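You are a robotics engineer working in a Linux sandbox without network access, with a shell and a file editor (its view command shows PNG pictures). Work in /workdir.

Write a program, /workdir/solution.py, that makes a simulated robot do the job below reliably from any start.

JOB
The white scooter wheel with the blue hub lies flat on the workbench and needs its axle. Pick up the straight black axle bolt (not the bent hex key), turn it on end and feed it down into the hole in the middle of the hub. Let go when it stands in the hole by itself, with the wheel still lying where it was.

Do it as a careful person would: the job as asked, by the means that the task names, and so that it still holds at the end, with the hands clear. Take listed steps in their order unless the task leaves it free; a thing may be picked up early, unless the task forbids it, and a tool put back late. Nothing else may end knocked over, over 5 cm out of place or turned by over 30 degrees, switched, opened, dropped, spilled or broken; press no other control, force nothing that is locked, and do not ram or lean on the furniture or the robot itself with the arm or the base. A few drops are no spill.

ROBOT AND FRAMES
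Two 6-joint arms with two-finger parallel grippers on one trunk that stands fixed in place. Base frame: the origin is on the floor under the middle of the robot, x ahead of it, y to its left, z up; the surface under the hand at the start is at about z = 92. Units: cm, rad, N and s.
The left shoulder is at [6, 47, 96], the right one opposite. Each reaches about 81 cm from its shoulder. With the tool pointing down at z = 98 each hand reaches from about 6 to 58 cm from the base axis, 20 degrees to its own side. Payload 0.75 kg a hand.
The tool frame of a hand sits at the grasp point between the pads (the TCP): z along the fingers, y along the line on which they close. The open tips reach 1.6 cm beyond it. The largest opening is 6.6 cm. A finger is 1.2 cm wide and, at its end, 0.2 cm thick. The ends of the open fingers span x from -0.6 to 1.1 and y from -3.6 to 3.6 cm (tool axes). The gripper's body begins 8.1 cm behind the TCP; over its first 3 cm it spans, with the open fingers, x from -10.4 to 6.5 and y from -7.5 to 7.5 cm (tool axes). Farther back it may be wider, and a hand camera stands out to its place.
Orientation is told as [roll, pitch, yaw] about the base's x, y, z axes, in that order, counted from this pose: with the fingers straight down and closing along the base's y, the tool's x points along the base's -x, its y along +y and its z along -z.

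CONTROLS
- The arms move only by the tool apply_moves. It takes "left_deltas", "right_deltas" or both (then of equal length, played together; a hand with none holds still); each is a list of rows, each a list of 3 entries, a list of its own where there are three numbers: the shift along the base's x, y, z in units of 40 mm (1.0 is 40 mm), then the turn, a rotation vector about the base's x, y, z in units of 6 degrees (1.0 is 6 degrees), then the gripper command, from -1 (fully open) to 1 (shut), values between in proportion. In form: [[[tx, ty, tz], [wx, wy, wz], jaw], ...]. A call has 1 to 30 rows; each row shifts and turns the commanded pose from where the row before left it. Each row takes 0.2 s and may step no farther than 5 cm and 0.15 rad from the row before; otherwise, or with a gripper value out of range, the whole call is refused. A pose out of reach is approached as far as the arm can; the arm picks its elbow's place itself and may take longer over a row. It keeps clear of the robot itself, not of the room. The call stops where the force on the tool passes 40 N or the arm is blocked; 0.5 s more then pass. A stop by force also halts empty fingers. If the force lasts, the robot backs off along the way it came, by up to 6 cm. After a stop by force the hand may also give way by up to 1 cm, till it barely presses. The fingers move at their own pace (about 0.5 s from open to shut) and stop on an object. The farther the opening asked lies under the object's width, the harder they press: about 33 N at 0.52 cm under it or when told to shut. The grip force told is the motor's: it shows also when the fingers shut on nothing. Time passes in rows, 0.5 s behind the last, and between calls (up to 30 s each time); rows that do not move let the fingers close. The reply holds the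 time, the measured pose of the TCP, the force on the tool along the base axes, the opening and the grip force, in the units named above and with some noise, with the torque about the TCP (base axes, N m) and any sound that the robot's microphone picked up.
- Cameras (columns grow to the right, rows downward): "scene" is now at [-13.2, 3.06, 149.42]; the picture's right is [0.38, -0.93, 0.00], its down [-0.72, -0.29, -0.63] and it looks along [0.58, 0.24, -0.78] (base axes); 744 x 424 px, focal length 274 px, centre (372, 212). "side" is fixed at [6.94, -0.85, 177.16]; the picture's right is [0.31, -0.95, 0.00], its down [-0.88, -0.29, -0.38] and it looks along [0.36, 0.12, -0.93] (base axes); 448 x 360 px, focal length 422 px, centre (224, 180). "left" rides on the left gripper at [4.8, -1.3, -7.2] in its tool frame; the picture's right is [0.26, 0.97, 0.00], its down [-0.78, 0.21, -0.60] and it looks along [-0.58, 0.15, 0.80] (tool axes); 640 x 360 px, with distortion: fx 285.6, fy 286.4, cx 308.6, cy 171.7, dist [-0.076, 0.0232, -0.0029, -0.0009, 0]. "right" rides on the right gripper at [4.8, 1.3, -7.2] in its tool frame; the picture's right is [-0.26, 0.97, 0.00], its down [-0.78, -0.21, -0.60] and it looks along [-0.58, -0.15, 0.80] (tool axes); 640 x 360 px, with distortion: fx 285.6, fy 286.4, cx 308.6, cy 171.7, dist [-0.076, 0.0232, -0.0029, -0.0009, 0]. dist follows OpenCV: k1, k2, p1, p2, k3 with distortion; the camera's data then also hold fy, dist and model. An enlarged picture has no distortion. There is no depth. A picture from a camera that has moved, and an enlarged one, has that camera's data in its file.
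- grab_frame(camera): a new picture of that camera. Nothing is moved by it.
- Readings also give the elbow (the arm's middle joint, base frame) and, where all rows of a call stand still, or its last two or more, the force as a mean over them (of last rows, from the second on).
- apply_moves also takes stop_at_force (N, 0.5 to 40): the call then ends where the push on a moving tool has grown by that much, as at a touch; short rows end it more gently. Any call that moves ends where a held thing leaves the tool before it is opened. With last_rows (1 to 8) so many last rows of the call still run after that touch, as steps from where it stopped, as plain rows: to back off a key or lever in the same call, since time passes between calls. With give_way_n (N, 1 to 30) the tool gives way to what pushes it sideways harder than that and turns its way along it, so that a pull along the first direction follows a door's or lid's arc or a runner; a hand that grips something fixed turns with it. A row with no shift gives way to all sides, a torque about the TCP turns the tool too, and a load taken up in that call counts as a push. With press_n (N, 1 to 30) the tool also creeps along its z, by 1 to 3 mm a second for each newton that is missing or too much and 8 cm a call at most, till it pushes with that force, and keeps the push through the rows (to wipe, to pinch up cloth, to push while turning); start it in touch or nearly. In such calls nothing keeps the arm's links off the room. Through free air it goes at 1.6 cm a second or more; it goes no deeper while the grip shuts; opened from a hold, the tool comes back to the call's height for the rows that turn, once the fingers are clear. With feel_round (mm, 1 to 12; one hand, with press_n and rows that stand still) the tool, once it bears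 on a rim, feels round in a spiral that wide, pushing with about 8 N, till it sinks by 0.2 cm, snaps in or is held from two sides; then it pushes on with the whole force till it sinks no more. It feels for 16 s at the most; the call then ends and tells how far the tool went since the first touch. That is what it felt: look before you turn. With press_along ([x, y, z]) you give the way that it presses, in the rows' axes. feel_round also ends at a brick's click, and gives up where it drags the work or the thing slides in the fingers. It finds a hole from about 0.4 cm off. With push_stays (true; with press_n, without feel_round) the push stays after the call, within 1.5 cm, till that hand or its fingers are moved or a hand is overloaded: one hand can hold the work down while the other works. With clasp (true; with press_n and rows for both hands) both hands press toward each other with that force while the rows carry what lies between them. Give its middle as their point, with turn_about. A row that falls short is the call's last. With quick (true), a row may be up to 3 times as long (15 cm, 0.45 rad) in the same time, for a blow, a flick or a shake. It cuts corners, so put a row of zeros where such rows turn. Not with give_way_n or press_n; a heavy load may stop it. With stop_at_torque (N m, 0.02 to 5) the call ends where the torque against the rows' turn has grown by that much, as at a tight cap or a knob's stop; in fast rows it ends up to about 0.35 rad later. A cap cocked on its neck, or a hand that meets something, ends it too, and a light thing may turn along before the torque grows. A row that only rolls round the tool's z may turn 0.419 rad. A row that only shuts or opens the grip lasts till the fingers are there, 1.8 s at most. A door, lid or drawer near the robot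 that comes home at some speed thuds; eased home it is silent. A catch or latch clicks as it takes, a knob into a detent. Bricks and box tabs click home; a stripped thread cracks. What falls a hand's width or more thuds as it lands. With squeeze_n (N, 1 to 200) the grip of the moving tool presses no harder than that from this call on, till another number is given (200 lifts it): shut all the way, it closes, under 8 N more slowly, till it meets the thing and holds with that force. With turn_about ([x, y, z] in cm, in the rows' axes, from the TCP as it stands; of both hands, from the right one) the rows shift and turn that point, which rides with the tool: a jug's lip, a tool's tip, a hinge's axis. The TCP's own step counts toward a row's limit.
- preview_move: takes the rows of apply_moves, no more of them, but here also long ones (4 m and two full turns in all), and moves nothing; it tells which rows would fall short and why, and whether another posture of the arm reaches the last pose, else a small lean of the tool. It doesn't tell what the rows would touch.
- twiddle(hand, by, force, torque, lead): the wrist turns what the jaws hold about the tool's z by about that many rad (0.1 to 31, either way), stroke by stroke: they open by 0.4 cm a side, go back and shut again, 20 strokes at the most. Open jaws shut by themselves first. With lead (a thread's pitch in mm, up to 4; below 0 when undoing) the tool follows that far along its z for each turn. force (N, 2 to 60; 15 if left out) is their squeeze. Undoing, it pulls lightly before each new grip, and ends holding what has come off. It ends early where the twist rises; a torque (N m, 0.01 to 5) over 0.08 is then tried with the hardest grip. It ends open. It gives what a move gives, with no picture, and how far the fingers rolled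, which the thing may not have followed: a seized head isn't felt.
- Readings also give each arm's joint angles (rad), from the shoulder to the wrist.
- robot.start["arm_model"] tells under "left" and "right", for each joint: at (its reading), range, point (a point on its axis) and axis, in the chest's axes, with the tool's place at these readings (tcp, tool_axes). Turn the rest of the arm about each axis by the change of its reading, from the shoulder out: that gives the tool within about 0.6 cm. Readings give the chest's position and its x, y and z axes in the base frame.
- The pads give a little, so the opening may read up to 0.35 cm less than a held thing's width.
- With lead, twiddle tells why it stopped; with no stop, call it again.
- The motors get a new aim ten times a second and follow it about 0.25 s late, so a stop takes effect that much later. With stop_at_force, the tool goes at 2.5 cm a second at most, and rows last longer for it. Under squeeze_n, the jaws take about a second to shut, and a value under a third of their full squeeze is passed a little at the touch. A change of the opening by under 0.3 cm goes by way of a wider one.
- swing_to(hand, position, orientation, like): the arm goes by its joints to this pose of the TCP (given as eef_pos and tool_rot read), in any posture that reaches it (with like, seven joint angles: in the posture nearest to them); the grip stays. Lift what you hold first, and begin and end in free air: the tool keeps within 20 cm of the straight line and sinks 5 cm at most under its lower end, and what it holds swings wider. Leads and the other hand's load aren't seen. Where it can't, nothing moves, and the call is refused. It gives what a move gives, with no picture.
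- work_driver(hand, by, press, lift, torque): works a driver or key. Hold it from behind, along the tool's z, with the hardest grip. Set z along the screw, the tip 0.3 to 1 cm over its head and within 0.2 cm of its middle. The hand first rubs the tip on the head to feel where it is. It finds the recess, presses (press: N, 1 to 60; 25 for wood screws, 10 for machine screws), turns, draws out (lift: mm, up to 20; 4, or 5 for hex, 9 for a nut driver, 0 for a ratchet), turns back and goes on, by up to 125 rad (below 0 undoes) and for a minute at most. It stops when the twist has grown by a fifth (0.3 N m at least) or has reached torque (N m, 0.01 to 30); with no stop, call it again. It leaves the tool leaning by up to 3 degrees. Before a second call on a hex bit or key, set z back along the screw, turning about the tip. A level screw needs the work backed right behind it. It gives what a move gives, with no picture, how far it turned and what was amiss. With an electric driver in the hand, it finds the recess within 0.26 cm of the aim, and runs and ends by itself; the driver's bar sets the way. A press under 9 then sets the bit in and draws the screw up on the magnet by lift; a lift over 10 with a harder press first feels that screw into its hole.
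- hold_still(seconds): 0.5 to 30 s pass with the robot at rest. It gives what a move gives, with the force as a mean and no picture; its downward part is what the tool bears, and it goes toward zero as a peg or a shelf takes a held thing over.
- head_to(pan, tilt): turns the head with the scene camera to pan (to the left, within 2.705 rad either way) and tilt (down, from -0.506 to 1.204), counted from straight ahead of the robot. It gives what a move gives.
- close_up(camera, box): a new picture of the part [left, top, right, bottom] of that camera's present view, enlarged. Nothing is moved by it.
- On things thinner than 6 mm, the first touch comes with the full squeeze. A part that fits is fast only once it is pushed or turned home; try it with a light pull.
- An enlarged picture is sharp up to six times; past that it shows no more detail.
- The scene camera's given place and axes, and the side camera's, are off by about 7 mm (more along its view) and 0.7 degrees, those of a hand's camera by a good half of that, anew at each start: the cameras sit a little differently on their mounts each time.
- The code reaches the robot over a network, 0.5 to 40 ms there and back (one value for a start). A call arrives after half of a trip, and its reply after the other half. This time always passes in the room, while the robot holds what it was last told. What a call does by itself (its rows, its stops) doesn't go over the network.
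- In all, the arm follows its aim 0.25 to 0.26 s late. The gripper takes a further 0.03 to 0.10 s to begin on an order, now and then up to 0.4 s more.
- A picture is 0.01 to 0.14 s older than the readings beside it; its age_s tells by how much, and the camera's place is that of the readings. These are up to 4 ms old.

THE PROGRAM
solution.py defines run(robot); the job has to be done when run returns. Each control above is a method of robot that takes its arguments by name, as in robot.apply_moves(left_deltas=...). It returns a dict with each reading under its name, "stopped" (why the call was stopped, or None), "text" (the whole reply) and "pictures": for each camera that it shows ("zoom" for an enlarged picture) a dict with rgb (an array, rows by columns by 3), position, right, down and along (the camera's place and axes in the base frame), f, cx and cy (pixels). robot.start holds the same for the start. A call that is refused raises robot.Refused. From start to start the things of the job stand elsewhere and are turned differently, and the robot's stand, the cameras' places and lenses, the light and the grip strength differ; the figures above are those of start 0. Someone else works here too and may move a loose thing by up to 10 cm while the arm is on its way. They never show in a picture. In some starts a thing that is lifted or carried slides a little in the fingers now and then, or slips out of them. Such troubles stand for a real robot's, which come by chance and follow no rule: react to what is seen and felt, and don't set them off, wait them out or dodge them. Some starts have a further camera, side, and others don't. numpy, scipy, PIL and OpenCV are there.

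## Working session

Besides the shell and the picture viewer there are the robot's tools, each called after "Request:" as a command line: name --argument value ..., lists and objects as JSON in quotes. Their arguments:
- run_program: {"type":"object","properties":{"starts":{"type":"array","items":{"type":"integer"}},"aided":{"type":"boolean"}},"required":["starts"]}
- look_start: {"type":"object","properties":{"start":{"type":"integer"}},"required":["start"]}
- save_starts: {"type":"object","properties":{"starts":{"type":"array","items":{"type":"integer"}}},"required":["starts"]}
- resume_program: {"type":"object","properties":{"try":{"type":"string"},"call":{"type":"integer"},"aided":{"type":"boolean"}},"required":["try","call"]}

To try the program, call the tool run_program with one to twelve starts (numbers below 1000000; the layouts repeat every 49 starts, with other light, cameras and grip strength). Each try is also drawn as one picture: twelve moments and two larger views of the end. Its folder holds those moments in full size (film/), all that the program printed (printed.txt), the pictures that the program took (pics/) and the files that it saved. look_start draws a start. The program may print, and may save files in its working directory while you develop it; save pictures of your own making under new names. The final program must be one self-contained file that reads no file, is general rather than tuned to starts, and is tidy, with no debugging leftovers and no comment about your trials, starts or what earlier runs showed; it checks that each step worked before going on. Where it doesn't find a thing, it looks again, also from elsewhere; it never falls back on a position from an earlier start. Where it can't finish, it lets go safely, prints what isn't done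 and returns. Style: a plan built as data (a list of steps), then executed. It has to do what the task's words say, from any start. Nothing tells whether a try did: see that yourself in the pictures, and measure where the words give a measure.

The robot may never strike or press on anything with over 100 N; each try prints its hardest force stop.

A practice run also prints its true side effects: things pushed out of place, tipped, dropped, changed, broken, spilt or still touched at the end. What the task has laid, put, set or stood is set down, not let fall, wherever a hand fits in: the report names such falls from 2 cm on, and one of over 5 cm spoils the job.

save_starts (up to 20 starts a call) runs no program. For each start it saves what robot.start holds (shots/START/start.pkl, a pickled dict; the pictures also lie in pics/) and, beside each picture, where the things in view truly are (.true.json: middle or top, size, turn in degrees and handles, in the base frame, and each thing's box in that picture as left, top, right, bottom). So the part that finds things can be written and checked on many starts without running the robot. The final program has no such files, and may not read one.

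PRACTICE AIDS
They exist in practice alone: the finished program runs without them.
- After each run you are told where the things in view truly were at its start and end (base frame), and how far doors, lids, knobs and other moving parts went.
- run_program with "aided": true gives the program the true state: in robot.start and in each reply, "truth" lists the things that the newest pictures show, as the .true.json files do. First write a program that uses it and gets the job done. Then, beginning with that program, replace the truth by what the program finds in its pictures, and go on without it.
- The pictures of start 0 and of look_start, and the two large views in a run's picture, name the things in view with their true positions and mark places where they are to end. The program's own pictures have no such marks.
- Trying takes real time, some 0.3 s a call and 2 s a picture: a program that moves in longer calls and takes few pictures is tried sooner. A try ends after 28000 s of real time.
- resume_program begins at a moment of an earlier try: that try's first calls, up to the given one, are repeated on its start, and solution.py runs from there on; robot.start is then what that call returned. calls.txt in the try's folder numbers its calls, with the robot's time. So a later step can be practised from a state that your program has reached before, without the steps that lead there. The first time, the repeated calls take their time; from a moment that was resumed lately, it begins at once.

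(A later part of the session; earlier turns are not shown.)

```bash
cd /workdir; ls; ls dev /tmp/dev_v1; cat dev/t26.py; diff -r dev /tmp/dev_v1 | grep -v '^Only' | head -200
```

```text
__pycache__
build.sh
dev
mont.py
pics
runs
shots
solution.py
start0
summ.py
/tmp/dev_v1:
dbg.py
dev
exp1.py
kin.py
p1_head.py
p2_vision.py
p3_arm.py
p4_plan.py
p5_job.py
run1.py
run2.py
run3.py
summ.py
t1.py
t2.py
t3.py
t4.py
t5.py
t6.py
t7.py
t8.py
tv.py

dev:
dbg.py
drop.py
exp1.py
kin.py
p1_head.py
p2_vision.py
p3_arm.py
p4_plan.py
p5_job.py
run1.py
run2.py
run3.py
summ.py
t1.py
t10.py
t11.py
t12.py
t13.py
t14.py
t15.py
t17.py
t18.py
t2.py
t26.py
t3.py
t4.py
t5.py
t6.py
t7.py
t8.py
t9.py
tv.py
# rank of the true bolt among the guesses of each saved first overview, old and new finder
import glob,re,json,pickle,time,sys,numpy as np
from PIL import Image
np.set_printoptions(suppress=True,precision=2,linewidth=200)
O={}; exec(''.join(open('/tmp/dev_v1/'+f).read() for f in ['p1_head.py','p2_vision.py']),O)
exec(''.join(open('/workdir/dev/'+f).read() for f in ['p1_head.py','p2_vision.py']))
def load(f):
    d=json.load(open(f.replace('.png','.json'))); d['rgb']=np.array(Image.open(f).convert('RGB')); return View(d)
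ds=sorted(glob.glob('/workdir/runs/01[5-7]_*')+glob.glob('/workdir/runs/02*'))[int(sys.argv[1])::2]
R=[]
for d in ds:
    zs=sorted(glob.glob(d+'/pics/*zoom.png')); v=load(zs[0]); wheel=find_wheel(v)
    ok=lambda b: np.linalg.norm(along(b,3.4)-wheel)<52 and min(np.linalg.norm(along(b,3.4)-[6,s*47,96]) for s in(-1,1))<80.5 and not overlaps_wheel(v,b,wheel)
    t=time.time(); old=sorted([fit_lying_bolt(v,b) for b in O['dark_bars'](v) if ok(b)],key=lambda e:-e[1]); t0=time.time()-t
    t=time.time(); new=sorted([fit_lying_bolt(v,b) for b in dark_bars(v) if ok(b)],key=lambda e:-e[1]); t1=time.time()-t
    true=None
    for z in zs[1:4]:
        c=load(z)
        for g,_ in old+new:
            if true is None and np.linalg.norm(c.project(along(g,3.4))-c.size/2)<60:
                b,val=fit_lying_bolt(c,g)
                if val>.42 and has_bolt_shape(c,b) and has_free_ends(c,b): true=along(b,3.4)
    if true is None: print(d[14:],'no close-up',[(along(g,3.4)[:2],round(x,2)) for g,x in new]); continue
    rk=lambda l: next((i for i,(g,_) in enumerate(l) if np.linalg.norm(along(g,3.4)-true)<.8),-1)
    R.append((rk(old),rk(new),len(old),len(new),t0,t1))
    if rk(new)!=0: print(d[14:],R[-1][:4],[(along(g,3.4)[:2],round(float(x),2)) for g,x in new][:4],flush=True)
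R=np.array(R); print(len(R),R.mean(0),R.max(0),R.min(0))
diff -r dev/dbg.py /tmp/dev_v1/dbg.py
10c10
<     if s.startswith(('Setb', 'Not ', 'end')): _b.print('t=%s' % _R.get('clock'), s)
---
>     if s.startswith(('SETB', 'Start', 'The ', 'Not ', 'end')): _b.print('t=%s' % _R.get('clock'), s)
28c28
<                 ex = [l for l in r['text'].split('\n') if not l.startswith(('stops so far', 'left_', 'right_', 'chest', 'head', 'clock', 'left joints', 'right joints'))]
---
>                 ex = [l for l in r['text'].split('\n') if not l.startswith(('left_', 'right_', 'chest', 'head', 'clock', 'left joints', 'right joints'))]
34c34
<     if isinstance(x, Grasp): return 'G(%d,%d,%d,%d)' % tuple(np.degrees(x[:4]).round())
---
>     if isinstance(x, Grasp): return 'G(%d,%d,%d)' % tuple(np.degrees(x[:3]).round())
53c53
<         if name != 'fit_lying_bolt' or r[1] > 0.4 or len(a) > 2: print('   ', _R.get('n'), name, show(a), '->', _fmt(r), '| true', _tb() if 'bolt' in name else '')
---
>         if name != 'fit_lying_bolt' or r[1] > 0.4 or len(a) > 3: print('   ', _R.get('n'), name, show(a), '->', _fmt(r), '| true', _tb() if 'bolt' in name else '')
56c56,66
< _fn('fit_lying_bolt'); _fn('find_fallen_bolt'); _fn('fit_bolt', lambda a: _fmt(a[1])); _fn('register', lambda a: str(a[1])); _fn('dark_width')
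---
> _fn('fit_lying_bolt'); _fn('fit_upright_bolt', lambda a: _fmt(a[1])); _fn('register', lambda a: str(a[1])); _fn('dark_width')
> import json as _json
> _cu = Job.close_up
> def _c(self, camera, point, radius):
>     v = _cu(self, camera, point, radius); v.zoom = _R['zooms'] - 1; _R['wheel'] = self.wheel; return v
> Job.close_up = _c
> _fu = fit_upright_bolt
> def fit_upright_bolt(views, guess, *d):
>     r = _fu(views, guess, *d)
>     open('fits.jsonl', 'a').write(_json.dumps(dict(zooms=[v.zoom for v in views], wheel=_R['wheel'].tolist(), guess=[x.tolist() for x in guess], doubts=d, result=[x.tolist() for x in r[0]], truth=_tb())) + '\n')
>     return r
diff -r dev/p1_head.py /tmp/dev_v1/p1_head.py
10,11c10
< from collections import Counter, namedtuple
< from contextlib import suppress
---
> from collections import namedtuple
27d25
< HUB_TOP = BENCH + 2.2            # under this height the hub hides the bolt
diff -r dev/p2_vision.py /tmp/dev_v1/p2_vision.py
77,94d76
< def blue_patches(view):
<     red, green, blue = np.moveaxis(cv2.GaussianBlur(view.rgb, (0, 0), 0.8), 2, 0)
<     mask = ((blue > 1.4 * red + 8) & (blue > 1.15 * green)).astype(np.uint8)
<     return blobs(cv2.morphologyEx(mask, cv2.MORPH_CLOSE, np.ones((3, 3), np.uint8)), 40)
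< 
< 
< def fit_rim(view, wheel):
<     """The wheel near this guess, and the number of rim points that show it."""
<     for _ in range(2):
<         flat = view.on_level(rim_edge(view, wheel, 1.2), BENCH + RIM_H)[:, :2]
<         if len(flat) < 20:
<             break
<         fit = least_squares(lambda c: np.linalg.norm(flat - c[:2], axis=1) - c[2],
<                             [*wheel[:2], RIM_R], loss="cauchy", f_scale=0.1)
<         wheel = np.array([*fit.x[:2], BENCH])
<     return wheel, len(flat)
< 
< 
96a79,81
>     red, green, blue = np.moveaxis(cv2.GaussianBlur(view.rgb, (0, 0), 0.8), 2, 0)
>     hub = cv2.morphologyEx(((blue > 1.4 * red + 8) & (blue > 1.15 * green)).astype(np.uint8),
>                            cv2.MORPH_CLOSE, np.ones((3, 3), np.uint8))
98c83
<     for pixels in blue_patches(view):
---
>     for pixels in blobs(hub, 40):
103,106c88,96
<         if 0.7 < radius / RIM_R < 1.4:
<             wheel, count = fit_rim(view, np.array([*middle, BENCH]))
<             if count > most:
<                 best, most = wheel, count
---
>         if not 0.7 < radius / RIM_R < 1.4:
>             continue
>         wheel = np.array([*middle, BENCH])
>         edge = rim_edge(view, wheel, 1.2)
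>         if len(edge) > most:
>             flat = view.on_level(edge, BENCH + RIM_H)[:, :2]
>             fit = least_squares(lambda c: np.linalg.norm(flat - c[:2], axis=1) - c[2],
>                                 [*middle, radius], loss="cauchy", f_scale=0.1)
>             best, most = np.array([*fit.x[:2], BENCH]), len(edge)
110,118d99
< def turn_to_hub(view, wheel):
<     """Roughly correct a hand camera's axes, so that the hub shows where it is known to lie."""
<     expected = unit(wheel + RIM_H * UP - view.position)
<     rays = unit(view.rays(np.vstack([np.empty((0, 2)), *blue_patches(view)])))
<     near = rays[rays @ expected > np.cos(rad(20))]
<     if len(near):
<         view.axes = Rotation.align_vectors([expected], [near.mean(0)])[0].apply(view.axes)
< 
< 
159,163d139
< def lying_bolt(x, y, azimuth):
<     axis = heading(azimuth, -0.035)
<     return Bolt(np.array([x, y, BENCH + LYING_H]) - BOLT_L / 2 * axis, axis)
< 
< 
200,213d175
< def likely_bolts(view, points):
<     """The lying bolts with their middle at one of these points that best fit the picture:
<     up to two, since the bolt may touch another dark thing."""
<     azimuths = np.linspace(0, 2 * np.pi, 72, endpoint=False)
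<     middles, azimuths = np.repeat(points, len(azimuths), 0), np.tile(azimuths, len(points))
<     axes = heading(azimuths)
<     scores = outline_score(view, middles - BOLT_L / 2 * axes, axes, 0.25)
<     for _ in range(2):
<         best = scores.argmax()
<         if scores[best] > 0.3:
<             yield lying_bolt(*middles[best, :2], azimuths[best])
<         scores[np.linalg.norm(middles - middles[best], axis=1) < 3.0] = 0
< 
< 
215c177
<     """Guesses at the bolt in the dark streaks on the bench."""
---
>     """Middle and azimuth of each dark streak on the bench of about the bolt's size."""
218a181
>     bars = []
221,222c184,190
<         if 4.5 < np.linalg.norm(np.ptp(flat, axis=0)) < 25:
<             yield from likely_bolts(view, flat[::len(flat) // 200 + 1])
---
>         axes = np.linalg.svd(flat - flat.mean(0), full_matrices=False)[2]
>         extent = flat @ axes.T
>         length, width = np.ptp(extent, axis=0)[:2]
>         if 4.5 < length < 10.5 and width < 3.0:
>             middle = (extent.min(0) + extent.max(0)) / 2 @ axes
>             bars.append((middle, azimuth_of(axes[0])))
>     return bars
225,227c193,194
< def fit_lying_bolt(view, guess, doubt=0.3, height_doubt=0.01):
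<     """The lying bolt near this guess, either way round, that best explains the picture; and its score."""
<     middle, azimuth = along(guess, BOLT_L / 2), azimuth_of(guess.axis)
---
> def fit_lying_bolt(view, middle, azimuth, doubt=0.3, height_doubt=0.01):
>     """The lying bolt near this place, either way round, that best explains the picture; and its score."""
232c199
<         axes = heading(x[:, 2], -np.arcsin(guess.axis[2]))
---
>         axes = heading(x[:, 2], -0.035)
246,251d212
< def shade_across(view, bolt, stations, offsets):
<     """The picture's shade on lines across the bolt, one row for each station."""
<     across = unit(np.cross(bolt.axis, bolt.tip - view.position))
<     return sample(view.shade, view.project(along(bolt, stations[:, None, None]) + offsets[:, None] * across))
< 
< 
253c214,215
<     """The width of the black band between two stations of the bolt; 0 unless it lies on a light ground."""
---
>     """The width of the black band between two stations of the bolt."""
>     across = unit(np.cross(bolt.axis, bolt.tip - view.position))
255c217,218
<     profile = shade_across(view, bolt, np.linspace(start, end, 12), offsets).mean(0)
---
>     spine = along(bolt, np.linspace(start, end, 12)[:, None, None])
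>     profile = sample(view.shade, view.project(spine + offsets[:, None] * across)).mean(0)
257,261c220,221
<     if light < max(dark + 0.45, np.percentile(view.shade, 75) - 0.9):
<         return 0.0
<     rise = np.sign(offsets) * ndimage.gaussian_filter1d(profile, 1.5, order=1)
<     left, right = (offsets[np.where(np.abs(offsets - middle) < 0.4, rise, 0).argmax()] for middle in (-0.55, 0.55))
<     return right - left
---
>     band = offsets[profile < (dark + light) / 2]
>     return np.ptp(band) if light - dark > 0.45 else 0.0
265c225
<     """Tells the bolt from the thinner hex key and from streaks without a head."""
---
>     """Tells the bolt from the thinner hex key and from other dark streaks."""
267,281c227
<     return 0.6 < shaft < 1.25 and 1.05 < head < 1.8
< 
< 
< def has_free_ends(view, bolt):
<     """Tells the bolt from a stretch of something longer, such as a cord."""
<     offsets, beyond = np.linspace(-0.5, 0.5, 11), np.linspace(0.3, 1.5, 7)
<     body = np.median(shade_across(view, bolt, STATIONS, offsets / 2))
<     return all(shade_across(view, bolt, stations, offsets).min(1).max() > body + 0.4
<                for stations in (-beyond, BOLT_L + beyond))
< 
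< 
< def overlaps_wheel(view, bolt, wheel):
<     """Whether the bolt shows in front of the wheel, so that one view can't tell how high it lies."""
<     spine = view.on_level(view.project(along(bolt, STATIONS[:, None])), BENCH + WHEEL_H)
<     return np.linalg.norm((spine - wheel)[:, :2], axis=1).min() < WHEEL_R - 0.8
---
>     return 0.68 < shaft < 1.15 and shaft + 0.2 < head < 1.8
284c230
< def fit_bolt(views, guess, doubt, lean_doubt, floor=0.0):
---
> def fit_upright_bolt(views, guess, doubt, lean_doubt):
286,287d231
<     across = np.linalg.svd(guess.axis[None])[2][1:]
< 
289c233
<         axes = unit(guess.axis + x[:, 3:] @ across)
---
>         axes = unit(guess.axis + x[:, 3:] @ np.eye(3)[:2])
```

```bash
cd /workdir; cat build.sh; cat dev/p1_head.py dev/p2_vision.py
```

```text
#!/bin/bash
# build.sh [moves] : development build with tracing;  build.sh final : the plain program
cd /workdir
cat dev/p1_head.py dev/p2_vision.py dev/p3_arm.py dev/p4_plan.py dev/p5_job.py > solution.py
if [ "$1" != final ]; then
  echo "DBG_MOVES = $([ "$1" = moves ] && echo True || echo False)" >> solution.py
  echo "DBG_STEPS = 'survey park aim_at_bolt grip lay_down find_bolt_again turn_on_end watch line_up feed let_go check_standing plan_job look_with_hand put_back'.split()" >> solution.py
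  cat dev/dbg.py >> solution.py
fi
python3 -m py_compile solution.py
"""Stand the black axle bolt in the hub of the scooter wheel.

The bolt is gripped at a slant, so that the wrist can turn it on end with the
hand still clear of the bench. If no arm can grip it like that where it lies,
it is first laid down again at a better place. The head camera and the camera
of the free hand then guide it into the hole, measured against the wheel's rim.

Lengths are in cm, angles in rad, all in the robot's base frame.
"""
from collections import Counter, namedtuple
from contextlib import suppress
from itertools import product

import cv2
import numpy as np
from scipy import ndimage
from scipy.optimize import least_squares
from scipy.spatial.transform import Rotation

rad = np.radians
UP = np.array([0.0, 0.0, 1.0])

# The things of the job.
BENCH = 92.0
WHEEL_R, WHEEL_H = 5.5, 2.4
RIM_R, RIM_H = 3.97, 2.3         # the circle where blue hub and white tyre meet
HUB_TOP = BENCH + 2.2            # under this height the hub hides the bolt
BOLT_L, SHAFT_L, SHAFT_R, HEAD_R = 6.8, 6.0, 0.4, 0.65
LYING_H = 0.55                   # height of the lying bolt's axis


class Setback(Exception):
    """A step did not have the effect that it should."""


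def unit(v):
    return v / np.linalg.norm(v, axis=-1, keepdims=True)


def heading(azimuth, pitch=0.0):
    """The direction with this azimuth that points `pitch` below the level."""
    c = np.cos(pitch)
    return np.stack(np.broadcast_arrays(c * np.cos(azimuth), c * np.sin(azimuth), -np.sin(pitch)), -1)


def azimuth_of(v):
    return np.arctan2(v[1], v[0])


def wrap(angle):
    return (angle + np.pi) % (2 * np.pi) - np.pi


def turn(rotvec):
    return Rotation.from_rotvec(rotvec).as_matrix()


def turn_between(a, b):
    """The rotation vector that takes orientation a to orientation b."""
    return Rotation.from_matrix(b @ a.T).as_rotvec()


# --------------------------------------------------------------------- seeing

class View:
    """A picture together with its camera."""

    def __init__(self, picture):
        self.rgb = np.asarray(picture["rgb"], np.float32)
        self.position = np.array(picture["position"], float)
        self.axes = np.array([picture[k] for k in ("right", "down", "along")], float)
        self.focal = np.array([picture["f"], picture.get("fy", picture["f"])], float)
        self.centre = np.array([picture["cx"], picture["cy"]], float) - 0.5
        self.size = np.array(self.rgb.shape[1::-1])
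        if "dist" in picture:
            lens = np.diag([*self.focal, 1.0])
            lens[:2, 2] = self.centre
            self.rgb = cv2.undistort(self.rgb, lens, np.array(picture["dist"], float))
        # Low on black things and their sheen, high on bright or coloured ones, also in shadow.
        smooth = cv2.GaussianBlur(self.rgb, (0, 0), 0.8)
        self.shade = np.log(smooth.max(2) - 0.75 * smooth.min(2) + 6)

    def project(self, points):
        local = (points - self.position) @ self.axes.T
        return local[..., :2] / local[..., 2:] * self.focal + self.centre

    def rays(self, pixels):
        flat = (pixels - self.centre) / self.focal
        return flat @ self.axes[:2] + self.axes[2]

    def on_level(self, pixels, z):
        rays = self.rays(pixels)
        return self.position + rays * (z - self.position[2]) / rays[..., 2:]

    def scale_at(self, point):
        """Pixels to the cm."""
        return self.focal[0] / ((point - self.position) @ self.axes[2])


def sample(image, pixels):
    return ndimage.map_coordinates(image, [pixels[..., 1], pixels[..., 0]], order=1, mode="nearest")


def edge_contrast(view, points, outward, margin):
    """How much blacker the picture is inside these outline points than outside, -1 to 1."""
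    inside, outside = (sample(view.shade, view.project(points + s * margin * outward)) for s in (-1, 1))
    return np.tanh(1.3 * (outside - inside))


def blobs(mask, min_area):
    """The pixel coordinates of each connected part of a mask."""
    count, labels, stats, _ = cv2.connectedComponentsWithStats(mask.astype(np.uint8))
    for i in range(1, count):
        if stats[i, cv2.CC_STAT_AREA] >= min_area:
            yield np.argwhere(labels == i)[:, ::-1].astype(float)


def circle(centre, radius, height, count=90):
    angles = np.linspace(0, 2 * np.pi, count, endpoint=False)
    return centre + radius * heading(angles) + height * UP


def rim_edge(view, wheel, reach):
    """Pixels near the expected rim where the picture steps from hub to tyre."""
    ring = view.project(circle(wheel, RIM_R, RIM_H))
    outward = unit(view.project(circle(wheel, RIM_R + 0.1, RIM_H)) - ring)
    scale = view.scale_at(wheel)
    offsets = np.linspace(-reach, reach, 81) * scale
    lines = sample(view.rgb[..., 0], ring[:, None] + offsets[:, None] * outward[:, None])
    width = max(1.0, 1.0 / (offsets[1] - offsets[0]))
    slope = ndimage.gaussian_filter1d(lines, width, axis=1, order=1)
    found = ring + offsets[slope.argmax(1), None] * outward
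    margin = max(2.0, 0.1 * scale) * outward
    inside, outside = (sample(view.rgb[..., 0], found + side * margin) for side in (-1, 1))
    blue = sample(view.rgb[..., 2], found - margin)
    return found[(outside > 2 * inside + 20) & (blue > 1.2 * inside)]


def blue_patches(view):
    red, green, blue = np.moveaxis(cv2.GaussianBlur(view.rgb, (0, 0), 0.8), 2, 0)
    mask = ((blue > 1.4 * red + 8) & (blue > 1.15 * green)).astype(np.uint8)
    return blobs(cv2.morphologyEx(mask, cv2.MORPH_CLOSE, np.ones((3, 3), np.uint8)), 40)


def fit_rim(view, wheel):
    """The wheel near this guess, and the number of rim points that show it."""
    for _ in range(2):
        flat = view.on_level(rim_edge(view, wheel, 1.2), BENCH + RIM_H)[:, :2]
        if len(flat) < 20:
            break
        fit = least_squares(lambda c: np.linalg.norm(flat - c[:2], axis=1) - c[2],
                            [*wheel[:2], RIM_R], loss="cauchy", f_scale=0.1)
        wheel = np.array([*fit.x[:2], BENCH])
    return wheel, len(flat)


def find_wheel(view):
    """Where the middle of the wheel rests on the bench, or None."""
    best, most = None, 45
    for pixels in blue_patches(view):
        if view.rays(pixels)[:, 2].max() > -0.1:
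            continue
        flat = view.on_level(pixels, BENCH + RIM_H)[:, :2]
        middle, radius = cv2.minEnclosingCircle(flat.astype(np.float32))
        if 0.7 < radius / RIM_R < 1.4:
            wheel, count = fit_rim(view, np.array([*middle, BENCH]))
            if count > most:
                best, most = wheel, count
    return best


def turn_to_hub(view, wheel):
    """Roughly correct a hand camera's axes, so that the hub shows where it is known to lie."""
    expected = unit(wheel + RIM_H * UP - view.position)
    rays = unit(view.rays(np.vstack([np.empty((0, 2)), *blue_patches(view)])))
    near = rays[rays @ expected > np.cos(rad(20))]
    if len(near):
        view.axes = Rotation.align_vectors([expected], [near.mean(0)])[0].apply(view.axes)


def register(view, wheel, tilt_doubt):
    """Correct a view's camera pose so that its rim lies level at `wheel`.

    Returns where the wheel lay by the uncorrected view, or None if it isn't seen.
    """
    seen = find_wheel(view)
    if seen is None:
        return None
    rim = wheel + RIM_H * UP
    arm, axes = view.position - seen - RIM_H * UP, view.axes

    def place(change):
        tilt = turn([change[3], change[4], 0.0])
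        view.position, view.axes = rim + tilt @ arm + change[:3], axes @ tilt.T

    def misfit(change, edge):
        place(change)
        off = np.linalg.norm(view.on_level(edge, rim[2]) - rim, axis=1) - RIM_R
        return np.append(off / 0.03, change[3:] / tilt_doubt)

    change = np.zeros(5)
    for reach in (0.9, 0.3):
        place(change)
        edge = rim_edge(view, wheel, reach)
        if len(edge) < 40:
            return None
        change = least_squares(misfit, change, args=(edge,), loss="soft_l1", x_scale=[1, 1, 1, .03, .03]).x
    return seen if np.median(np.abs(misfit(change, edge))) < 2 else None


Bolt = namedtuple("Bolt", "tip axis")     # the axis points from the tip to the head

STATIONS = np.concatenate([np.linspace(0.25, SHAFT_L - 0.4, 22), np.linspace(SHAFT_L + 0.2, BOLT_L - 0.15, 4)])
RADII = np.where(STATIONS < SHAFT_L, SHAFT_R, HEAD_R)


def along(bolt, distance):
    return bolt.tip + distance * bolt.axis


def lying_bolt(x, y, azimuth):
    axis = heading(azimuth, -0.035)
    return Bolt(np.array([x, y, BENCH + LYING_H]) - BOLT_L / 2 * axis, axis)


def outline_score(view, tips, axes, margin, floor=0.0):
    """How well the picture shows the bolt's outline in each of many poses, up to 1.
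    What lies under the height `floor` is taken as hidden, and counts as fair."""
    tips, axes = tips[:, None], axes[:, None]
    sight = unit(tips + BOLT_L / 2 * axes - view.position)
    across = unit(np.cross(axes, sight))
    onward = np.cross(sight, across)
    depth = np.cross(across, axes)
    depth *= np.sign(np.sum(depth * onward, -1, keepdims=True))

    spine = tips + STATIONS[:, None] * axes
    left, right = (edge_contrast(view, spine + s * RADII[:, None] * across, s * across, margin) for s in (-1, 1))
    sides = np.where(spine[..., 2] > floor, 0.25 * (left + right) + 0.5 * np.minimum(left, right), 0.4)
    arc = np.array([[-0.6], [0.0], [0.6]])
    cap = np.sin(arc) * across + np.cos(arc) * depth
    top = edge_contrast(view, tips + BOLT_L * axes + 0.9 * HEAD_R * cap, onward, margin).mean(1)
    end = edge_contrast(view, tips - 0.85 * SHAFT_R * cap, -onward, margin).mean(1)
    end = np.where(tips[:, 0, 2] > floor, end, 0.4)
    return (sides.sum(1) + 3 * top + 3 * end) / (len(STATIONS) + 6)


def search(score, start, spread, margins, draws=1500):
    """Maximise score(candidates, margin) by drawing again and again round the best ones."""
    random = np.random.default_rng(0)
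    best = np.array([start], float)
    cloud = best + random.normal(size=(draws, len(start))) * spread
    for margin in margins:
        cloud = np.vstack([best, cloud])
        scores = score(cloud, margin)
        best = cloud[np.argsort(-scores)[:20]]
        parents, others, thirds = best[(len(best) * random.random((3, 300)) ** 2).astype(int)]
        sizes = 10 ** random.uniform(-2.0, -0.2, (300, 1))
        cloud = parents + 0.6 * (others - thirds) + sizes * random.normal(size=parents.shape) * spread
    return best[0], scores.max()


def likely_bolts(view, points):
    """The lying bolts with their middle at one of these points that best fit the picture:
    up to two, since the bolt may touch another dark thing."""
    azimuths = np.linspace(0, 2 * np.pi, 72, endpoint=False)
    middles, azimuths = np.repeat(points, len(azimuths), 0), np.tile(azimuths, len(points))
    axes = heading(azimuths)
    scores = outline_score(view, middles - BOLT_L / 2 * axes, axes, 0.25)
    for _ in range(2):
        best = scores.argmax()
        if scores[best] > 0.3:
            yield lying_bolt(*middles[best, :2], azimuths[best])
        scores[np.linalg.norm(middles - middles[best], axis=1) < 3.0] = 0


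def dark_bars(view):
    """Guesses at the bolt in the dark streaks on the bench."""
    scale = view.scale_at(view.on_level(view.size / 2, BENCH))
    size = int(2.2 * scale) | 1
    ground = cv2.morphologyEx(view.shade, cv2.MORPH_CLOSE, cv2.getStructuringElement(cv2.MORPH_ELLIPSE, (size, size)))
    for pixels in blobs(ground - view.shade > 0.6, 1.5 * scale ** 2):
        flat = view.on_level(pixels, BENCH + LYING_H)
        if 4.5 < np.linalg.norm(np.ptp(flat, axis=0)) < 25:
            yield from likely_bolts(view, flat[::len(flat) // 200 + 1])


def fit_lying_bolt(view, guess, doubt=0.3, height_doubt=0.01):
    """The lying bolt near this guess, either way round, that best explains the picture; and its score."""
    middle, azimuth = along(guess, BOLT_L / 2), azimuth_of(guess.axis)
    sight = view.position - middle

    def poses(x):
        centres = middle + x[:, :2] @ np.eye(3)[:2] + x[:, 3:] * sight / sight[2]
        axes = heading(x[:, 2], -np.arcsin(guess.axis[2]))
        return centres - BOLT_L / 2 * axes, axes

    def score(x, margin):
        return outline_score(view, *poses(x), margin) - 0.002 * (x[:, 3] / height_doubt) ** 2

    margins = np.maximum(np.geomspace(0.25, 0.05, 16), max(0.11, 1.0 / view.scale_at(middle)))
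    spread = [doubt, doubt, 0.1, height_doubt]
    x, value = max((search(score, [0, 0, azimuth + flip, 0], spread, margins, int(4000 * doubt))
                    for flip in (0, np.pi)), key=lambda result: result[1])
    tips, axes = poses(x[None])
    return Bolt(tips[0], axes[0]), value


def shade_across(view, bolt, stations, offsets):
    """The picture's shade on lines across the bolt, one row for each station."""
    across = unit(np.cross(bolt.axis, bolt.tip - view.position))
    return sample(view.shade, view.project(along(bolt, stations[:, None, None]) + offsets[:, None] * across))


def dark_width(view, bolt, start, end):
    """The width of the black band between two stations of the bolt; 0 unless it lies on a light ground."""
    offsets = np.linspace(-1.2, 1.2, 121)
    profile = shade_across(view, bolt, np.linspace(start, end, 12), offsets).mean(0)
    dark, light = np.percentile(profile, [15, 85])
    if light < max(dark + 0.45, np.percentile(view.shade, 75) - 0.9):
        return 0.0
    rise = np.sign(offsets) * ndimage.gaussian_filter1d(profile, 1.5, order=1)
    left, right = (offsets[np.where(np.abs(offsets - middle) < 0.4, rise, 0).argmax()] for middle in (-0.55, 0.55))
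    return right - left


def has_bolt_shape(view, bolt):
    """Tells the bolt from the thinner hex key and from streaks without a head."""
    shaft, head = dark_width(view, bolt, 0.8, 4.8), dark_width(view, bolt, SHAFT_L + 0.2, BOLT_L - 0.2)
    return 0.6 < shaft < 1.25 and 1.05 < head < 1.8


def has_free_ends(view, bolt):
    """Tells the bolt from a stretch of something longer, such as a cord."""
    offsets, beyond = np.linspace(-0.5, 0.5, 11), np.linspace(0.3, 1.5, 7)
    body = np.median(shade_across(view, bolt, STATIONS, offsets / 2))
    return all(shade_across(view, bolt, stations, offsets).min(1).max() > body + 0.4
               for stations in (-beyond, BOLT_L + beyond))


def overlaps_wheel(view, bolt, wheel):
    """Whether the bolt shows in front of the wheel, so that one view can't tell how high it lies."""
    spine = view.on_level(view.project(along(bolt, STATIONS[:, None])), BENCH + WHEEL_H)
    return np.linalg.norm((spine - wheel)[:, :2], axis=1).min() < WHEEL_R - 0.8


def fit_bolt(views, guess, doubt, lean_doubt, floor=0.0):
    """The bolt near this guess that best explains two registered views; and its score in each."""
    across = np.linalg.svd(guess.axis[None])[2][1:]

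    def poses(x):
        axes = unit(guess.axis + x[:, 3:] @ across)
        return along(guess, BOLT_L / 2) + x[:, :3] - BOLT_L / 2 * axes, axes

    def scores(x, margin):
        return np.array([outline_score(view, *poses(x), margin, floor) for view in views])

    spread = np.array([doubt] * 3 + [lean_doubt] * 2)
    margins = np.maximum(np.geomspace(0.3, 0.03, 30), 0.08)
    x, _ = search(lambda x, margin: scores(x, margin).mean(0) - 0.002 * np.sum((x / spread) ** 2, 1),
                  np.zeros(5), spread, margins, 8000)
    tips, axes = poses(x[None])
    return Bolt(tips[0], axes[0]), scores(x[None], 0.11)[:, 0]


def stands_in_hub(views, wheel):
    bolt, values = fit_bolt(views, Bolt(wheel, UP), 0.5, 0.35, HUB_TOP)
    return values.min() > 0.35 and np.linalg.norm(along(bolt, 1.4) - wheel - 1.3 * UP) < 1.0


def find_fallen_bolt(views, wheel):
    """The bolt if two registered views show it lying on the wheel or against it, else None."""
    def poses(x):
        distance = np.linalg.norm(x[:, :2], axis=1, keepdims=True)
        height = LYING_H + (WHEEL_H - 0.2) * (distance < WHEEL_R - 0.3)
        centres = wheel + np.hstack([x[:, :2] / np.maximum(1.0, distance / 7.5), height])
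        return centres - BOLT_L / 2 * heading(x[:, 2]), heading(x[:, 2])

    fits = []
    for view in views:
        x, _ = search(lambda x, margin: outline_score(view, *poses(x), margin),
                      np.zeros(3), [4.0, 4.0, 3.0], np.geomspace(0.3, 0.11, 12), 50000)
        for tip, axis in zip(*poses(np.array([x, x + [0, 0, np.pi]]))):
            bolt, values = fit_bolt(views, Bolt(tip, axis), 0.7, 0.25)
            if values.min() > 0.27 and abs(bolt.axis[2]) < 0.65 and any(has_bolt_shape(v, bolt) for v in views):
                fits.append((values.sum(), bolt))
    return max(fits, key=lambda fit: fit[0])[1] if fits else None


# Edges of an open finger as its hand's camera sees them: from, to, outward (tool axes, +y finger).
FINGER_EDGES = np.array([[(0.71, 3.3, 1.6), (-0.17, 3.3, 1.6), (0.0, -0.7, 0.7)],
                         [(-0.17, 3.3, 1.6), (-0.58, 3.3, -0.6), (-0.7, -0.7, 0.0)],
                         [(0.71, 3.65, 1.6), (1.11, 3.89, 0.2), (0.7, 0.5, 0.5)]])


def centre_on_fingers(view, pose):
    """Correct a hand camera's place so that the open fingers show where they are."""
    edges = np.concatenate([FINGER_EDGES, FINGER_EDGES * [1, -1, 1]]) @ pose.axes.T
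    share = np.linspace(0.12, 0.88, 6)[:, None, None]
    points = pose.place + ((1 - share) * edges[:, 0] + share * edges[:, 1]).reshape(-1, 3)
    outward = np.tile(edges[:, 2], (len(share), 1))
    offset, value = search(lambda x, margin: edge_contrast(view, points + x[:, None], outward, margin).mean(1),
                           np.zeros(3), 0.5, np.geomspace(0.25, 0.06, 14), 3000)
    if value > 0.4:
        view.position = view.position - offset


class BenchMap:
    """How far each place on the bench is from its edges and from things lying on it."""
    CORNER, CELL, CELLS = np.array([15.0, -55.0]), 0.5, (130, 220)

    def __init__(self, view, wheel, bolt):
        places = np.stack([*(np.indices(self.CELLS) * self.CELL + self.CORNER[:, None, None]),
                           np.full(self.CELLS, BENCH)], -1)
        pixels = view.project(places)
        in_view = np.all((pixels > 0) & (pixels < view.size - 1), -1)
        colour = np.log(np.stack([sample(view.rgb[..., c], pixels) for c in range(3)], -1) + 10)
        colour = cv2.GaussianBlur(colour, (0, 0), 0.8)
        from_wheel = np.linalg.norm(places - wheel, axis=-1)
        off = colour - np.median(colour[in_view & (from_wheel < 25)], 0)
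        light = off.mean(-1)
        bare = in_view & (np.abs(off - light[..., None]).max(-1) < 0.17)
        bare &= (light > -0.55) & (np.abs(light - ndimage.median_filter(light, 31)) < 0.25)
        if bolt is not None:
            station = np.clip((places - bolt.tip) @ bolt.axis, 0, BOLT_L)
            bare |= np.linalg.norm((places - along(bolt, station[..., None]))[..., :2], axis=-1) < 2.0
        bare = ~ndimage.binary_opening(~bare, np.ones((2, 2))) & (from_wheel > WHEEL_R)
        self.distance = ndimage.distance_transform_edt(np.pad(bare, 1))[1:-1, 1:-1] * self.CELL

    def room(self, points):
        """The least free distance round these points."""
        cells = (np.atleast_2d(points)[:, :2] - self.CORNER) / self.CELL
        return sample(self.distance, cells[:, ::-1]).min()
```

```bash
cd /workdir; cat dev/p3_arm.py dev/p4_plan.py
```

```text
# --------------------------------------------------------------------- moving

Pose = namedtuple("Pose", "place axes")

PLAY = np.array([3, 36, 14, 5, 8, 3]) / 1000      # how far each joint's command turns before the joint follows
UPPER_JOINTS = np.array([0, 1, 1, 0, 0, 0], bool)
OPEN, SHUT = 6.6, 0.0


def tool_axes(azimuth, pitch, roll=0.0):
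    """Fingers toward `azimuth`, `pitch` below the level, the hand's camera under them."""
    return Rotation.from_euler("ZXY", [azimuth, roll, np.pi / 2 + pitch]).as_matrix()


def tool_angles(axes):
    azimuth, roll, tip = Rotation.from_matrix(axes).as_euler("ZXY")
    return np.array([azimuth, tip % (2 * np.pi) - np.pi / 2, roll])


def shifted(pose, shift):
    return Pose(pose.place + shift, pose.axes)


class Arm:
    """One arm: its kinematics, and moves that make up for the friction in its joints."""

    def __init__(self, robot, name):
        self.robot, self.name = robot, name
        model = robot.start["arm_model"][name]
        points = np.array(model["point"]) + robot.start["chest position"]
        tcp = np.array(model["tcp"]) + robot.start["chest position"]
        self.side = model["axis"][0][2]
        self.shoulder = points[1]
        self.upper, self.fore, self.hand = np.linalg.norm(np.diff([*points[[1, 3, 5]], tcp], axis=0), axis=1)
        upper = points[3] - points[1]
        self.crook = np.arctan2(upper @ heading(self.side * model["at"][0]), upper[2]) - model["at"][1]
        self.limits = np.delete(model["range"], 2, 0)
        self.limits[2, 0] = self.crook + 0.15      # short of a stretched elbow
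        self.limits[4, 0] = 0.12                   # short of a straight wrist
        self.read(robot.start)
        self.aim, self.slack, self.opening = self.pose, np.zeros(6), OPEN
        camera = View(robot.start["pictures"][name]).position
        self.camera = (camera - self.pose.place) @ self.pose.axes

    def read(self, reply):
        axes = Rotation.from_euler("xyz", reply[self.name + "_tool_rot"]).as_matrix() @ np.diag([-1.0, 1, -1])
        self.pose = Pose(np.array(reply[self.name + "_eef_pos"], float), axes)
        self.width = reply[self.name + "_gripper_width"]

    def forward(self, q):
        waist = turn(self.side * q[0] * UP)
        forearm = waist @ turn([0, q[1] + q[2], 0])
        axes = forearm @ Rotation.from_euler("ZYZ", [self.side * q[3], q[4], self.side * q[5]]).as_matrix()
        elbow = self.shoulder + self.upper * (waist @ turn([0, q[1] + self.crook, 0]))[:, 2]
        return Pose(elbow + self.fore * forearm[:, 2] + self.hand * axes[:, 2], axes)

    def reaches(self, point):
        return np.linalg.norm(point - self.shoulder) < self.upper + self.fore + self.hand

    def wrist(self, pose):
        return pose.place - self.hand * pose.axes[:, 2] - self.shoulder

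    def joints(self, pose):
        wrist = self.wrist(pose)
        span = np.linalg.norm(wrist)
        first, second = (np.arccos(min(1.0, (a * a + span * span - b * b) / (2 * a * span)))
                         for a, b in ((self.upper, self.fore), (self.fore, self.upper)))
        waist, slope = azimuth_of(wrist), np.arccos(wrist[2] / span)
        shoulder = slope - first - self.crook
        forearm = np.array([heading(waist, slope + second), heading(waist + np.pi / 2),
                            heading(waist, slope + second - np.pi / 2)])
        m = forearm @ pose.axes
        return np.array([self.side * waist, shoulder, slope + second - shoulder,
                         self.side * np.arctan2(m[1, 2], m[0, 2]), np.arccos(np.clip(m[2, 2], -1, 1)),
                         self.side * np.arctan2(m[2, 1], -m[2, 0])])

    def leeway(self, *poses):
        """How much the arm has to spare at the worst of these poses: 1 is plenty, under 0 too little."""
        spare = 1.0
        for pose in poses:
            q = self.joints(pose)
            reach = self.upper + self.fore - np.linalg.norm(self.wrist(pose))
            room = min(np.min(q - self.limits[:, 0]), np.min(self.limits[:, 1] - q))
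            spare = min(spare, (reach - 0.4) / 6.0, (room - 0.04) / 0.35)
        return spare

    def eased(self, pose):
        """This pose, drawn back toward the shoulder and unbent as far as the arm needs it."""
        wrist = self.wrist(pose)
        excess = np.hypot(*wrist[:2]) - np.sqrt((self.upper + self.fore - 1.6) ** 2 - wrist[2] ** 2)
        q = self.joints(shifted(pose, -max(0.0, excess) * heading(azimuth_of(wrist))))
        return self.forward(np.clip(q, *(self.limits + [0.06, -0.06]).T))

    def route(self, start, goal):
        """Joint angles along an even way between two poses, or None if the arm can't go it.
        A held bolt goes straight, so that it stays over the bench; else the wrist does."""
        end = self.joints(goal)
        if np.any(end != np.clip(end, *self.limits.T)):
            return None
        first, last = tool_angles(start.axes), tool_angles(goal.axes)
        short = wrap(last[0] - first[0])
        levers = (0.0, self.hand) if self.holds_bolt() else (self.hand,)
        for swing, lever in product((short, short - np.sign(short) * 2 * np.pi), levers):
            last[0] = first[0] + swing
            leaving, arriving = (pose.place - lever * pose.axes[:, 2] for pose in (start, goal))
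            count = int(max(np.linalg.norm(goal.place - start.place) / 2.5, np.abs(last - first).max() / 0.1)) + 1
            path = [self.joints(start)]
            for share in np.arange(1, count) / count:
                axes = tool_axes(*(first + share * (last - first)))
                place = leaving + share * (arriving - leaving) + lever * axes[:, 2]
                place[2] = start.place[2] + share * (goal.place[2] - start.place[2])
                path.append(self.joints(self.eased(Pose(place, axes))))
            path = np.array(path + [end])
            if np.abs(np.diff(path, axis=0)).max() < 0.7:
                return path[1:]
        return None

    def send(self, aims):
        """Command these poses, one after the other."""
        rows, jaw = [], float(np.clip(1 - 2 * self.opening / OPEN, -1, 1))
        for aim in aims:
            shift, twist = aim.place - self.aim.place, turn_between(self.aim.axes, aim.axes)
            count = int(max(np.linalg.norm(shift) / 4.0, np.linalg.norm(twist) / 0.14)) + 1
            rows += [[(shift / count / 4.0).tolist(), (twist / count / rad(6)).tolist(), jaw]] * count
            self.aim = aim
        for first in range(0, len(rows), 30):
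            reply = self.robot.apply_moves(**{self.name + "_deltas": rows[first:first + 30]})
            self.read(reply)
            if reply["stopped"] or "out of reach" in reply["text"]:
                self.aim, self.slack = self.pose, np.zeros(6)
                raise Setback(f"the {self.name} arm's move ended early: {reply['stopped'] or 'out of reach'}")

    def follow(self, path):
        """Go through these joint angles, leading each joint by its play and its present offset."""
        before = self.joints(self.pose)
        offset = self.joints(self.aim) - before - self.slack
        aims = []
        for q in path:
            self.slack = np.where(np.abs(q - before) > 0.002, np.sign(q - before) * PLAY / 2, self.slack)
            aims.append(self.forward(np.clip(q + offset + self.slack, *self.limits.T)))
            before = q
        self.send(aims)

    def go(self, goal, within=0.6):
        """Move to a pose and correct until the readings agree with it."""
        path = self.route(self.pose, goal)
        if path is None:
            raise Setback(f"the {self.name} arm has no way to its next pose")
        self.follow(path)
        for _ in range(4):
            miss = (goal.place - self.pose.place) * [1, 1, 0.6]
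            if max(np.linalg.norm(miss), 8 * np.linalg.norm(turn_between(self.pose.axes, goal.axes))) < within:
                break
            self.follow(path[-1:])

    def rise_to(self, height):
        if self.pose.place[2] < height - 0.8:
            self.go(self.eased(shifted(self.pose, (height - self.pose.place[2]) * UP)))

    def set_opening(self, opening):
        self.opening = opening
        self.send([self.aim] * 3)

    def holds_bolt(self):
        return self.opening == SHUT and 0.42 < self.width < 1.6

    def step_down(self, pose):
        """Sink a little toward the line under the pose. Shoulder and elbow go on or wait,
        since reversing them would jog the hand. Returns whether one of them had to take up its play."""
        here, slack = self.joints(self.pose), self.slack
        level, lower = (self.joints(Pose(np.append(pose.place[:2], self.pose.place[2] - drop), pose.axes))
                        for drop in (0.0, 0.2))
        waits = UPPER_JOINTS & ((lower - here) * (lower - level) < 0)
        self.follow([np.where(waits, here, lower)])
        return np.any(UPPER_JOINTS & (slack != self.slack))

    def touch_down(self, pose, beyond):
        """Sink until something bears the hand, to at most `beyond` cm under the pose."""
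        height, light, patience = self.pose.place[2], self.aim, 4
        for _ in range(80):
            if self.pose.place[2] <= pose.place[2] - beyond:
                return
            took_up_play = self.step_down(pose)
            patience -= 1
            if took_up_play or abs(self.pose.place[2] - height) > 0.08:
                height, light, patience = self.pose.place[2], self.aim, 3 + took_up_play
            elif patience == 0:
                self.send([light])
                return


# ------------------------------------------------------------------- planning

# flip: 0 with the hand's camera on the tip's side, pi on the head's; station: cm from the tip;
# skew: how far the closing fingers turn the bolt on the bench.
Grasp = namedtuple("Grasp", "flip pitch roll skew station")
FEEDING_GRASP = Grasp(0.0, rad(116), 0.0, 0.0, 4.5)      # leans over the head
FEEDING_PITCH = FEEDING_GRASP.pitch - np.pi / 2
FLATTEST = rad(14)                                  # any flatter, and the hand would meet the bench
FINGER_CORNERS = np.array([[-0.17, 0.0, 1.6], [0.71, 0.0, 1.6]])
PINCH = np.array([0.27, 0.0, 1.15])                 # where the bolt's axis passes between the pads
GRASP_OPENING = 2.8
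# The outer faces of the fingers at that opening, and the edge of the gripper's body on its camera's side.
HAND_OUTLINE = np.array([[x, side * y, z] for side in (-1, 1) for x, y, z in (
    (0.3, 1.6, 1.6), (-0.8, 2.3, -1.2), (1.6, 2.3, -1.2), (6.5, 2.0, -8.1), (6.5, 6.0, -8.1))])
PARK = np.array([26.0, 40.0, 116.0])
CARRY_H = BENCH + 7.0
CLEAR_H = BENCH + 11.0
HOVER_TIP = WHEEL_H + 3.5


def grasp_pose(bolt, grasp):
    """The pose with the pads beside the lying bolt and the fingertips on the bench."""
    axes = tool_axes(azimuth_of(bolt.axis) + grasp.flip + grasp.skew, grasp.pitch, grasp.roll)
    place = along(bolt, grasp.station) - axes @ PINCH
    place[2] = along(bolt, grasp.station)[2] - LYING_H - (FINGER_CORNERS @ axes[2]).min()
    return Pose(place, axes)


def look_pose(arm, bolt, grasp, higher=0.0):
    """A pose over the grasp from which the hand's camera sees the whole bolt."""
    low = grasp_pose(bolt, grasp._replace(pitch=max(grasp.pitch, rad(55))))
    middle = along(bolt, BOLT_L / 2)
    place = middle - low.axes @ [-2.2, 0.0, 5.4]
    place[2] = low.place[2] + 4.5
    back = place + low.axes @ arm.camera - middle
    return arm.eased(Pose(place + higher * back / back[2], low.axes))


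def in_tool(bolt, pose):
    return Bolt((bolt.tip - pose.place) @ pose.axes, bolt.axis @ pose.axes)


def in_base(held, pose):
    return Bolt(pose.place + pose.axes @ held.tip, pose.axes @ held.axis)


def feeding_pose(held, tip, azimuth):
    """The pose that stands the held bolt upright with its tip at `tip`."""
    axes = tool_axes(azimuth, FEEDING_PITCH)
    axes = Rotation.align_vectors([UP], [axes @ held.axis])[0].as_matrix() @ axes
    return Pose(tip - axes @ held.tip, axes)


def grasp_value(arm, bolt, grasp, bench):
    """How good a grasp is, for reach and for room round the hand; under 0 it won't do."""
    low = grasp_pose(bolt, grasp)
    value = arm.leeway(low, shifted(low, 3.0 * UP))
    if value < 0:
        return value
    outline = low.place + HAND_OUTLINE @ low.axes.T
    room = bench.room(outline[outline[:, 2] < BENCH + 3.5])
    return value * min(1.0, 0.02 + room / 1.2)


def plan_feeding(arm, wheel, head_place):
    """The best azimuth for this hand over the wheel, side-on to the head camera; and its value."""
    sample_bolt = lying_bolt(0, 0, 0)
    held = in_tool(sample_bolt, grasp_pose(sample_bolt, FEEDING_GRASP))
    options = []
    for offset in rad(np.arange(60, 116, 5)):
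        azimuth = azimuth_of(wheel - head_place) + arm.side * offset
        poses = [feeding_pose(held, wheel + height * UP, azimuth) for height in (0, HOVER_TIP)]
        options.append((arm.leeway(*poses) - 0.3 * abs(offset - rad(85)), azimuth))
    return max(options)


def plan_watching(arm, wheel, head_place, used):
    """A pose whose camera sees the hub between its fingers, across the head camera's line of sight,
    and if it can be, away from the poses already used."""
    hub = wheel + WHEEL_H * UP
    sight = unit(hub - head_place)
    gaze = unit(np.array([0.0, 0.0, 1.6]) - arm.camera)
    best, most = None, 0.0
    for offset, pitch, distance in product(rad(np.arange(25, 100, 5)), rad([56, 62]), range(26, 50, 2)):
        axes = tool_axes(azimuth_of(sight) + arm.side * offset, pitch)
        pose = Pose(hub - axes @ (arm.camera + distance * gaze), axes)
        hand = pose.place - np.outer([0, 10, 20], axes[:, 2]) - hub
        if np.linalg.norm(np.cross(hand, sight), axis=1).min() < 13 or arm.leeway(pose) < 0.3:
            continue
        value = abs(np.sin(azimuth_of(axes @ gaze) - azimuth_of(sight))) / np.sqrt(distance)
        value /= 1 + sum(np.linalg.norm(pose.place - old.place) < 3.5 for old in used)
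        if value > most:
            best, most = pose, value
    return best


def plan_relay(arms, feeder, bolt, bench, failed):
    """An arm, a grasp, and a pose in which to lay the bolt down so that the feeding arm can grip it well."""
    middle = along(bolt, BOLT_L / 2)
    spots = []
    for x, y in product(np.arange(30.0, 60, 3), np.arange(-30.0, 40, 3)):
        if bench.room([x, y]) > 7.5:
            for azimuth in rad(np.arange(0, 360, 20)):
                spot = lying_bolt(x, y, azimuth)
                value = grasp_value(feeder, spot, FEEDING_GRASP, bench)
                swing = abs(wrap(azimuth - azimuth_of(bolt.axis)))
                effort = 0.02 * np.hypot(x - middle[0], y - middle[1]) + 0.15 * swing
                if value > 0.3:
                    spots.append((value - effort, spot))
    spots.sort(key=lambda entry: -entry[0])

    grasps = []
    for arm, flip, pitch, roll, skew in product(arms, (0, np.pi), rad([42, 55, 65, 77, 90, 103, 116]),
                                                rad([0, -10, 10]), rad([0, -20, 20, -40, 40])):
        grasp = Grasp(flip, pitch, roll, skew, 3.7)
        value = grasp_value(arm, bolt, grasp, bench)
        if value > 0 and (arm, grasp) not in failed:
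            awkward = 0.4 * abs(pitch - np.pi / 2) + 3 * abs(roll) + 0.8 * abs(skew)
            grasps.append((np.sqrt(value) - awkward, arm, grasp))
    grasps.sort(key=lambda entry: -entry[0])

    best, most = None, -np.inf
    for (grasp_worth, arm, grasp), (spot_worth, spot) in product(grasps, spots):
        if grasp_worth + spot_worth <= most:
            continue
        square = grasp._replace(skew=0.0)
        value = grasp_value(arm, spot, square, bench)
        worth = grasp_worth + spot_worth - 5 * max(0.0, 0.4 - value)
        if value > 0.1 and worth > most and \
                arm.route(look_pose(arm, bolt, grasp), look_pose(arm, spot, square)) is not None:
            best, most = (arm, grasp, grasp_pose(spot, square)), worth
    return best
```

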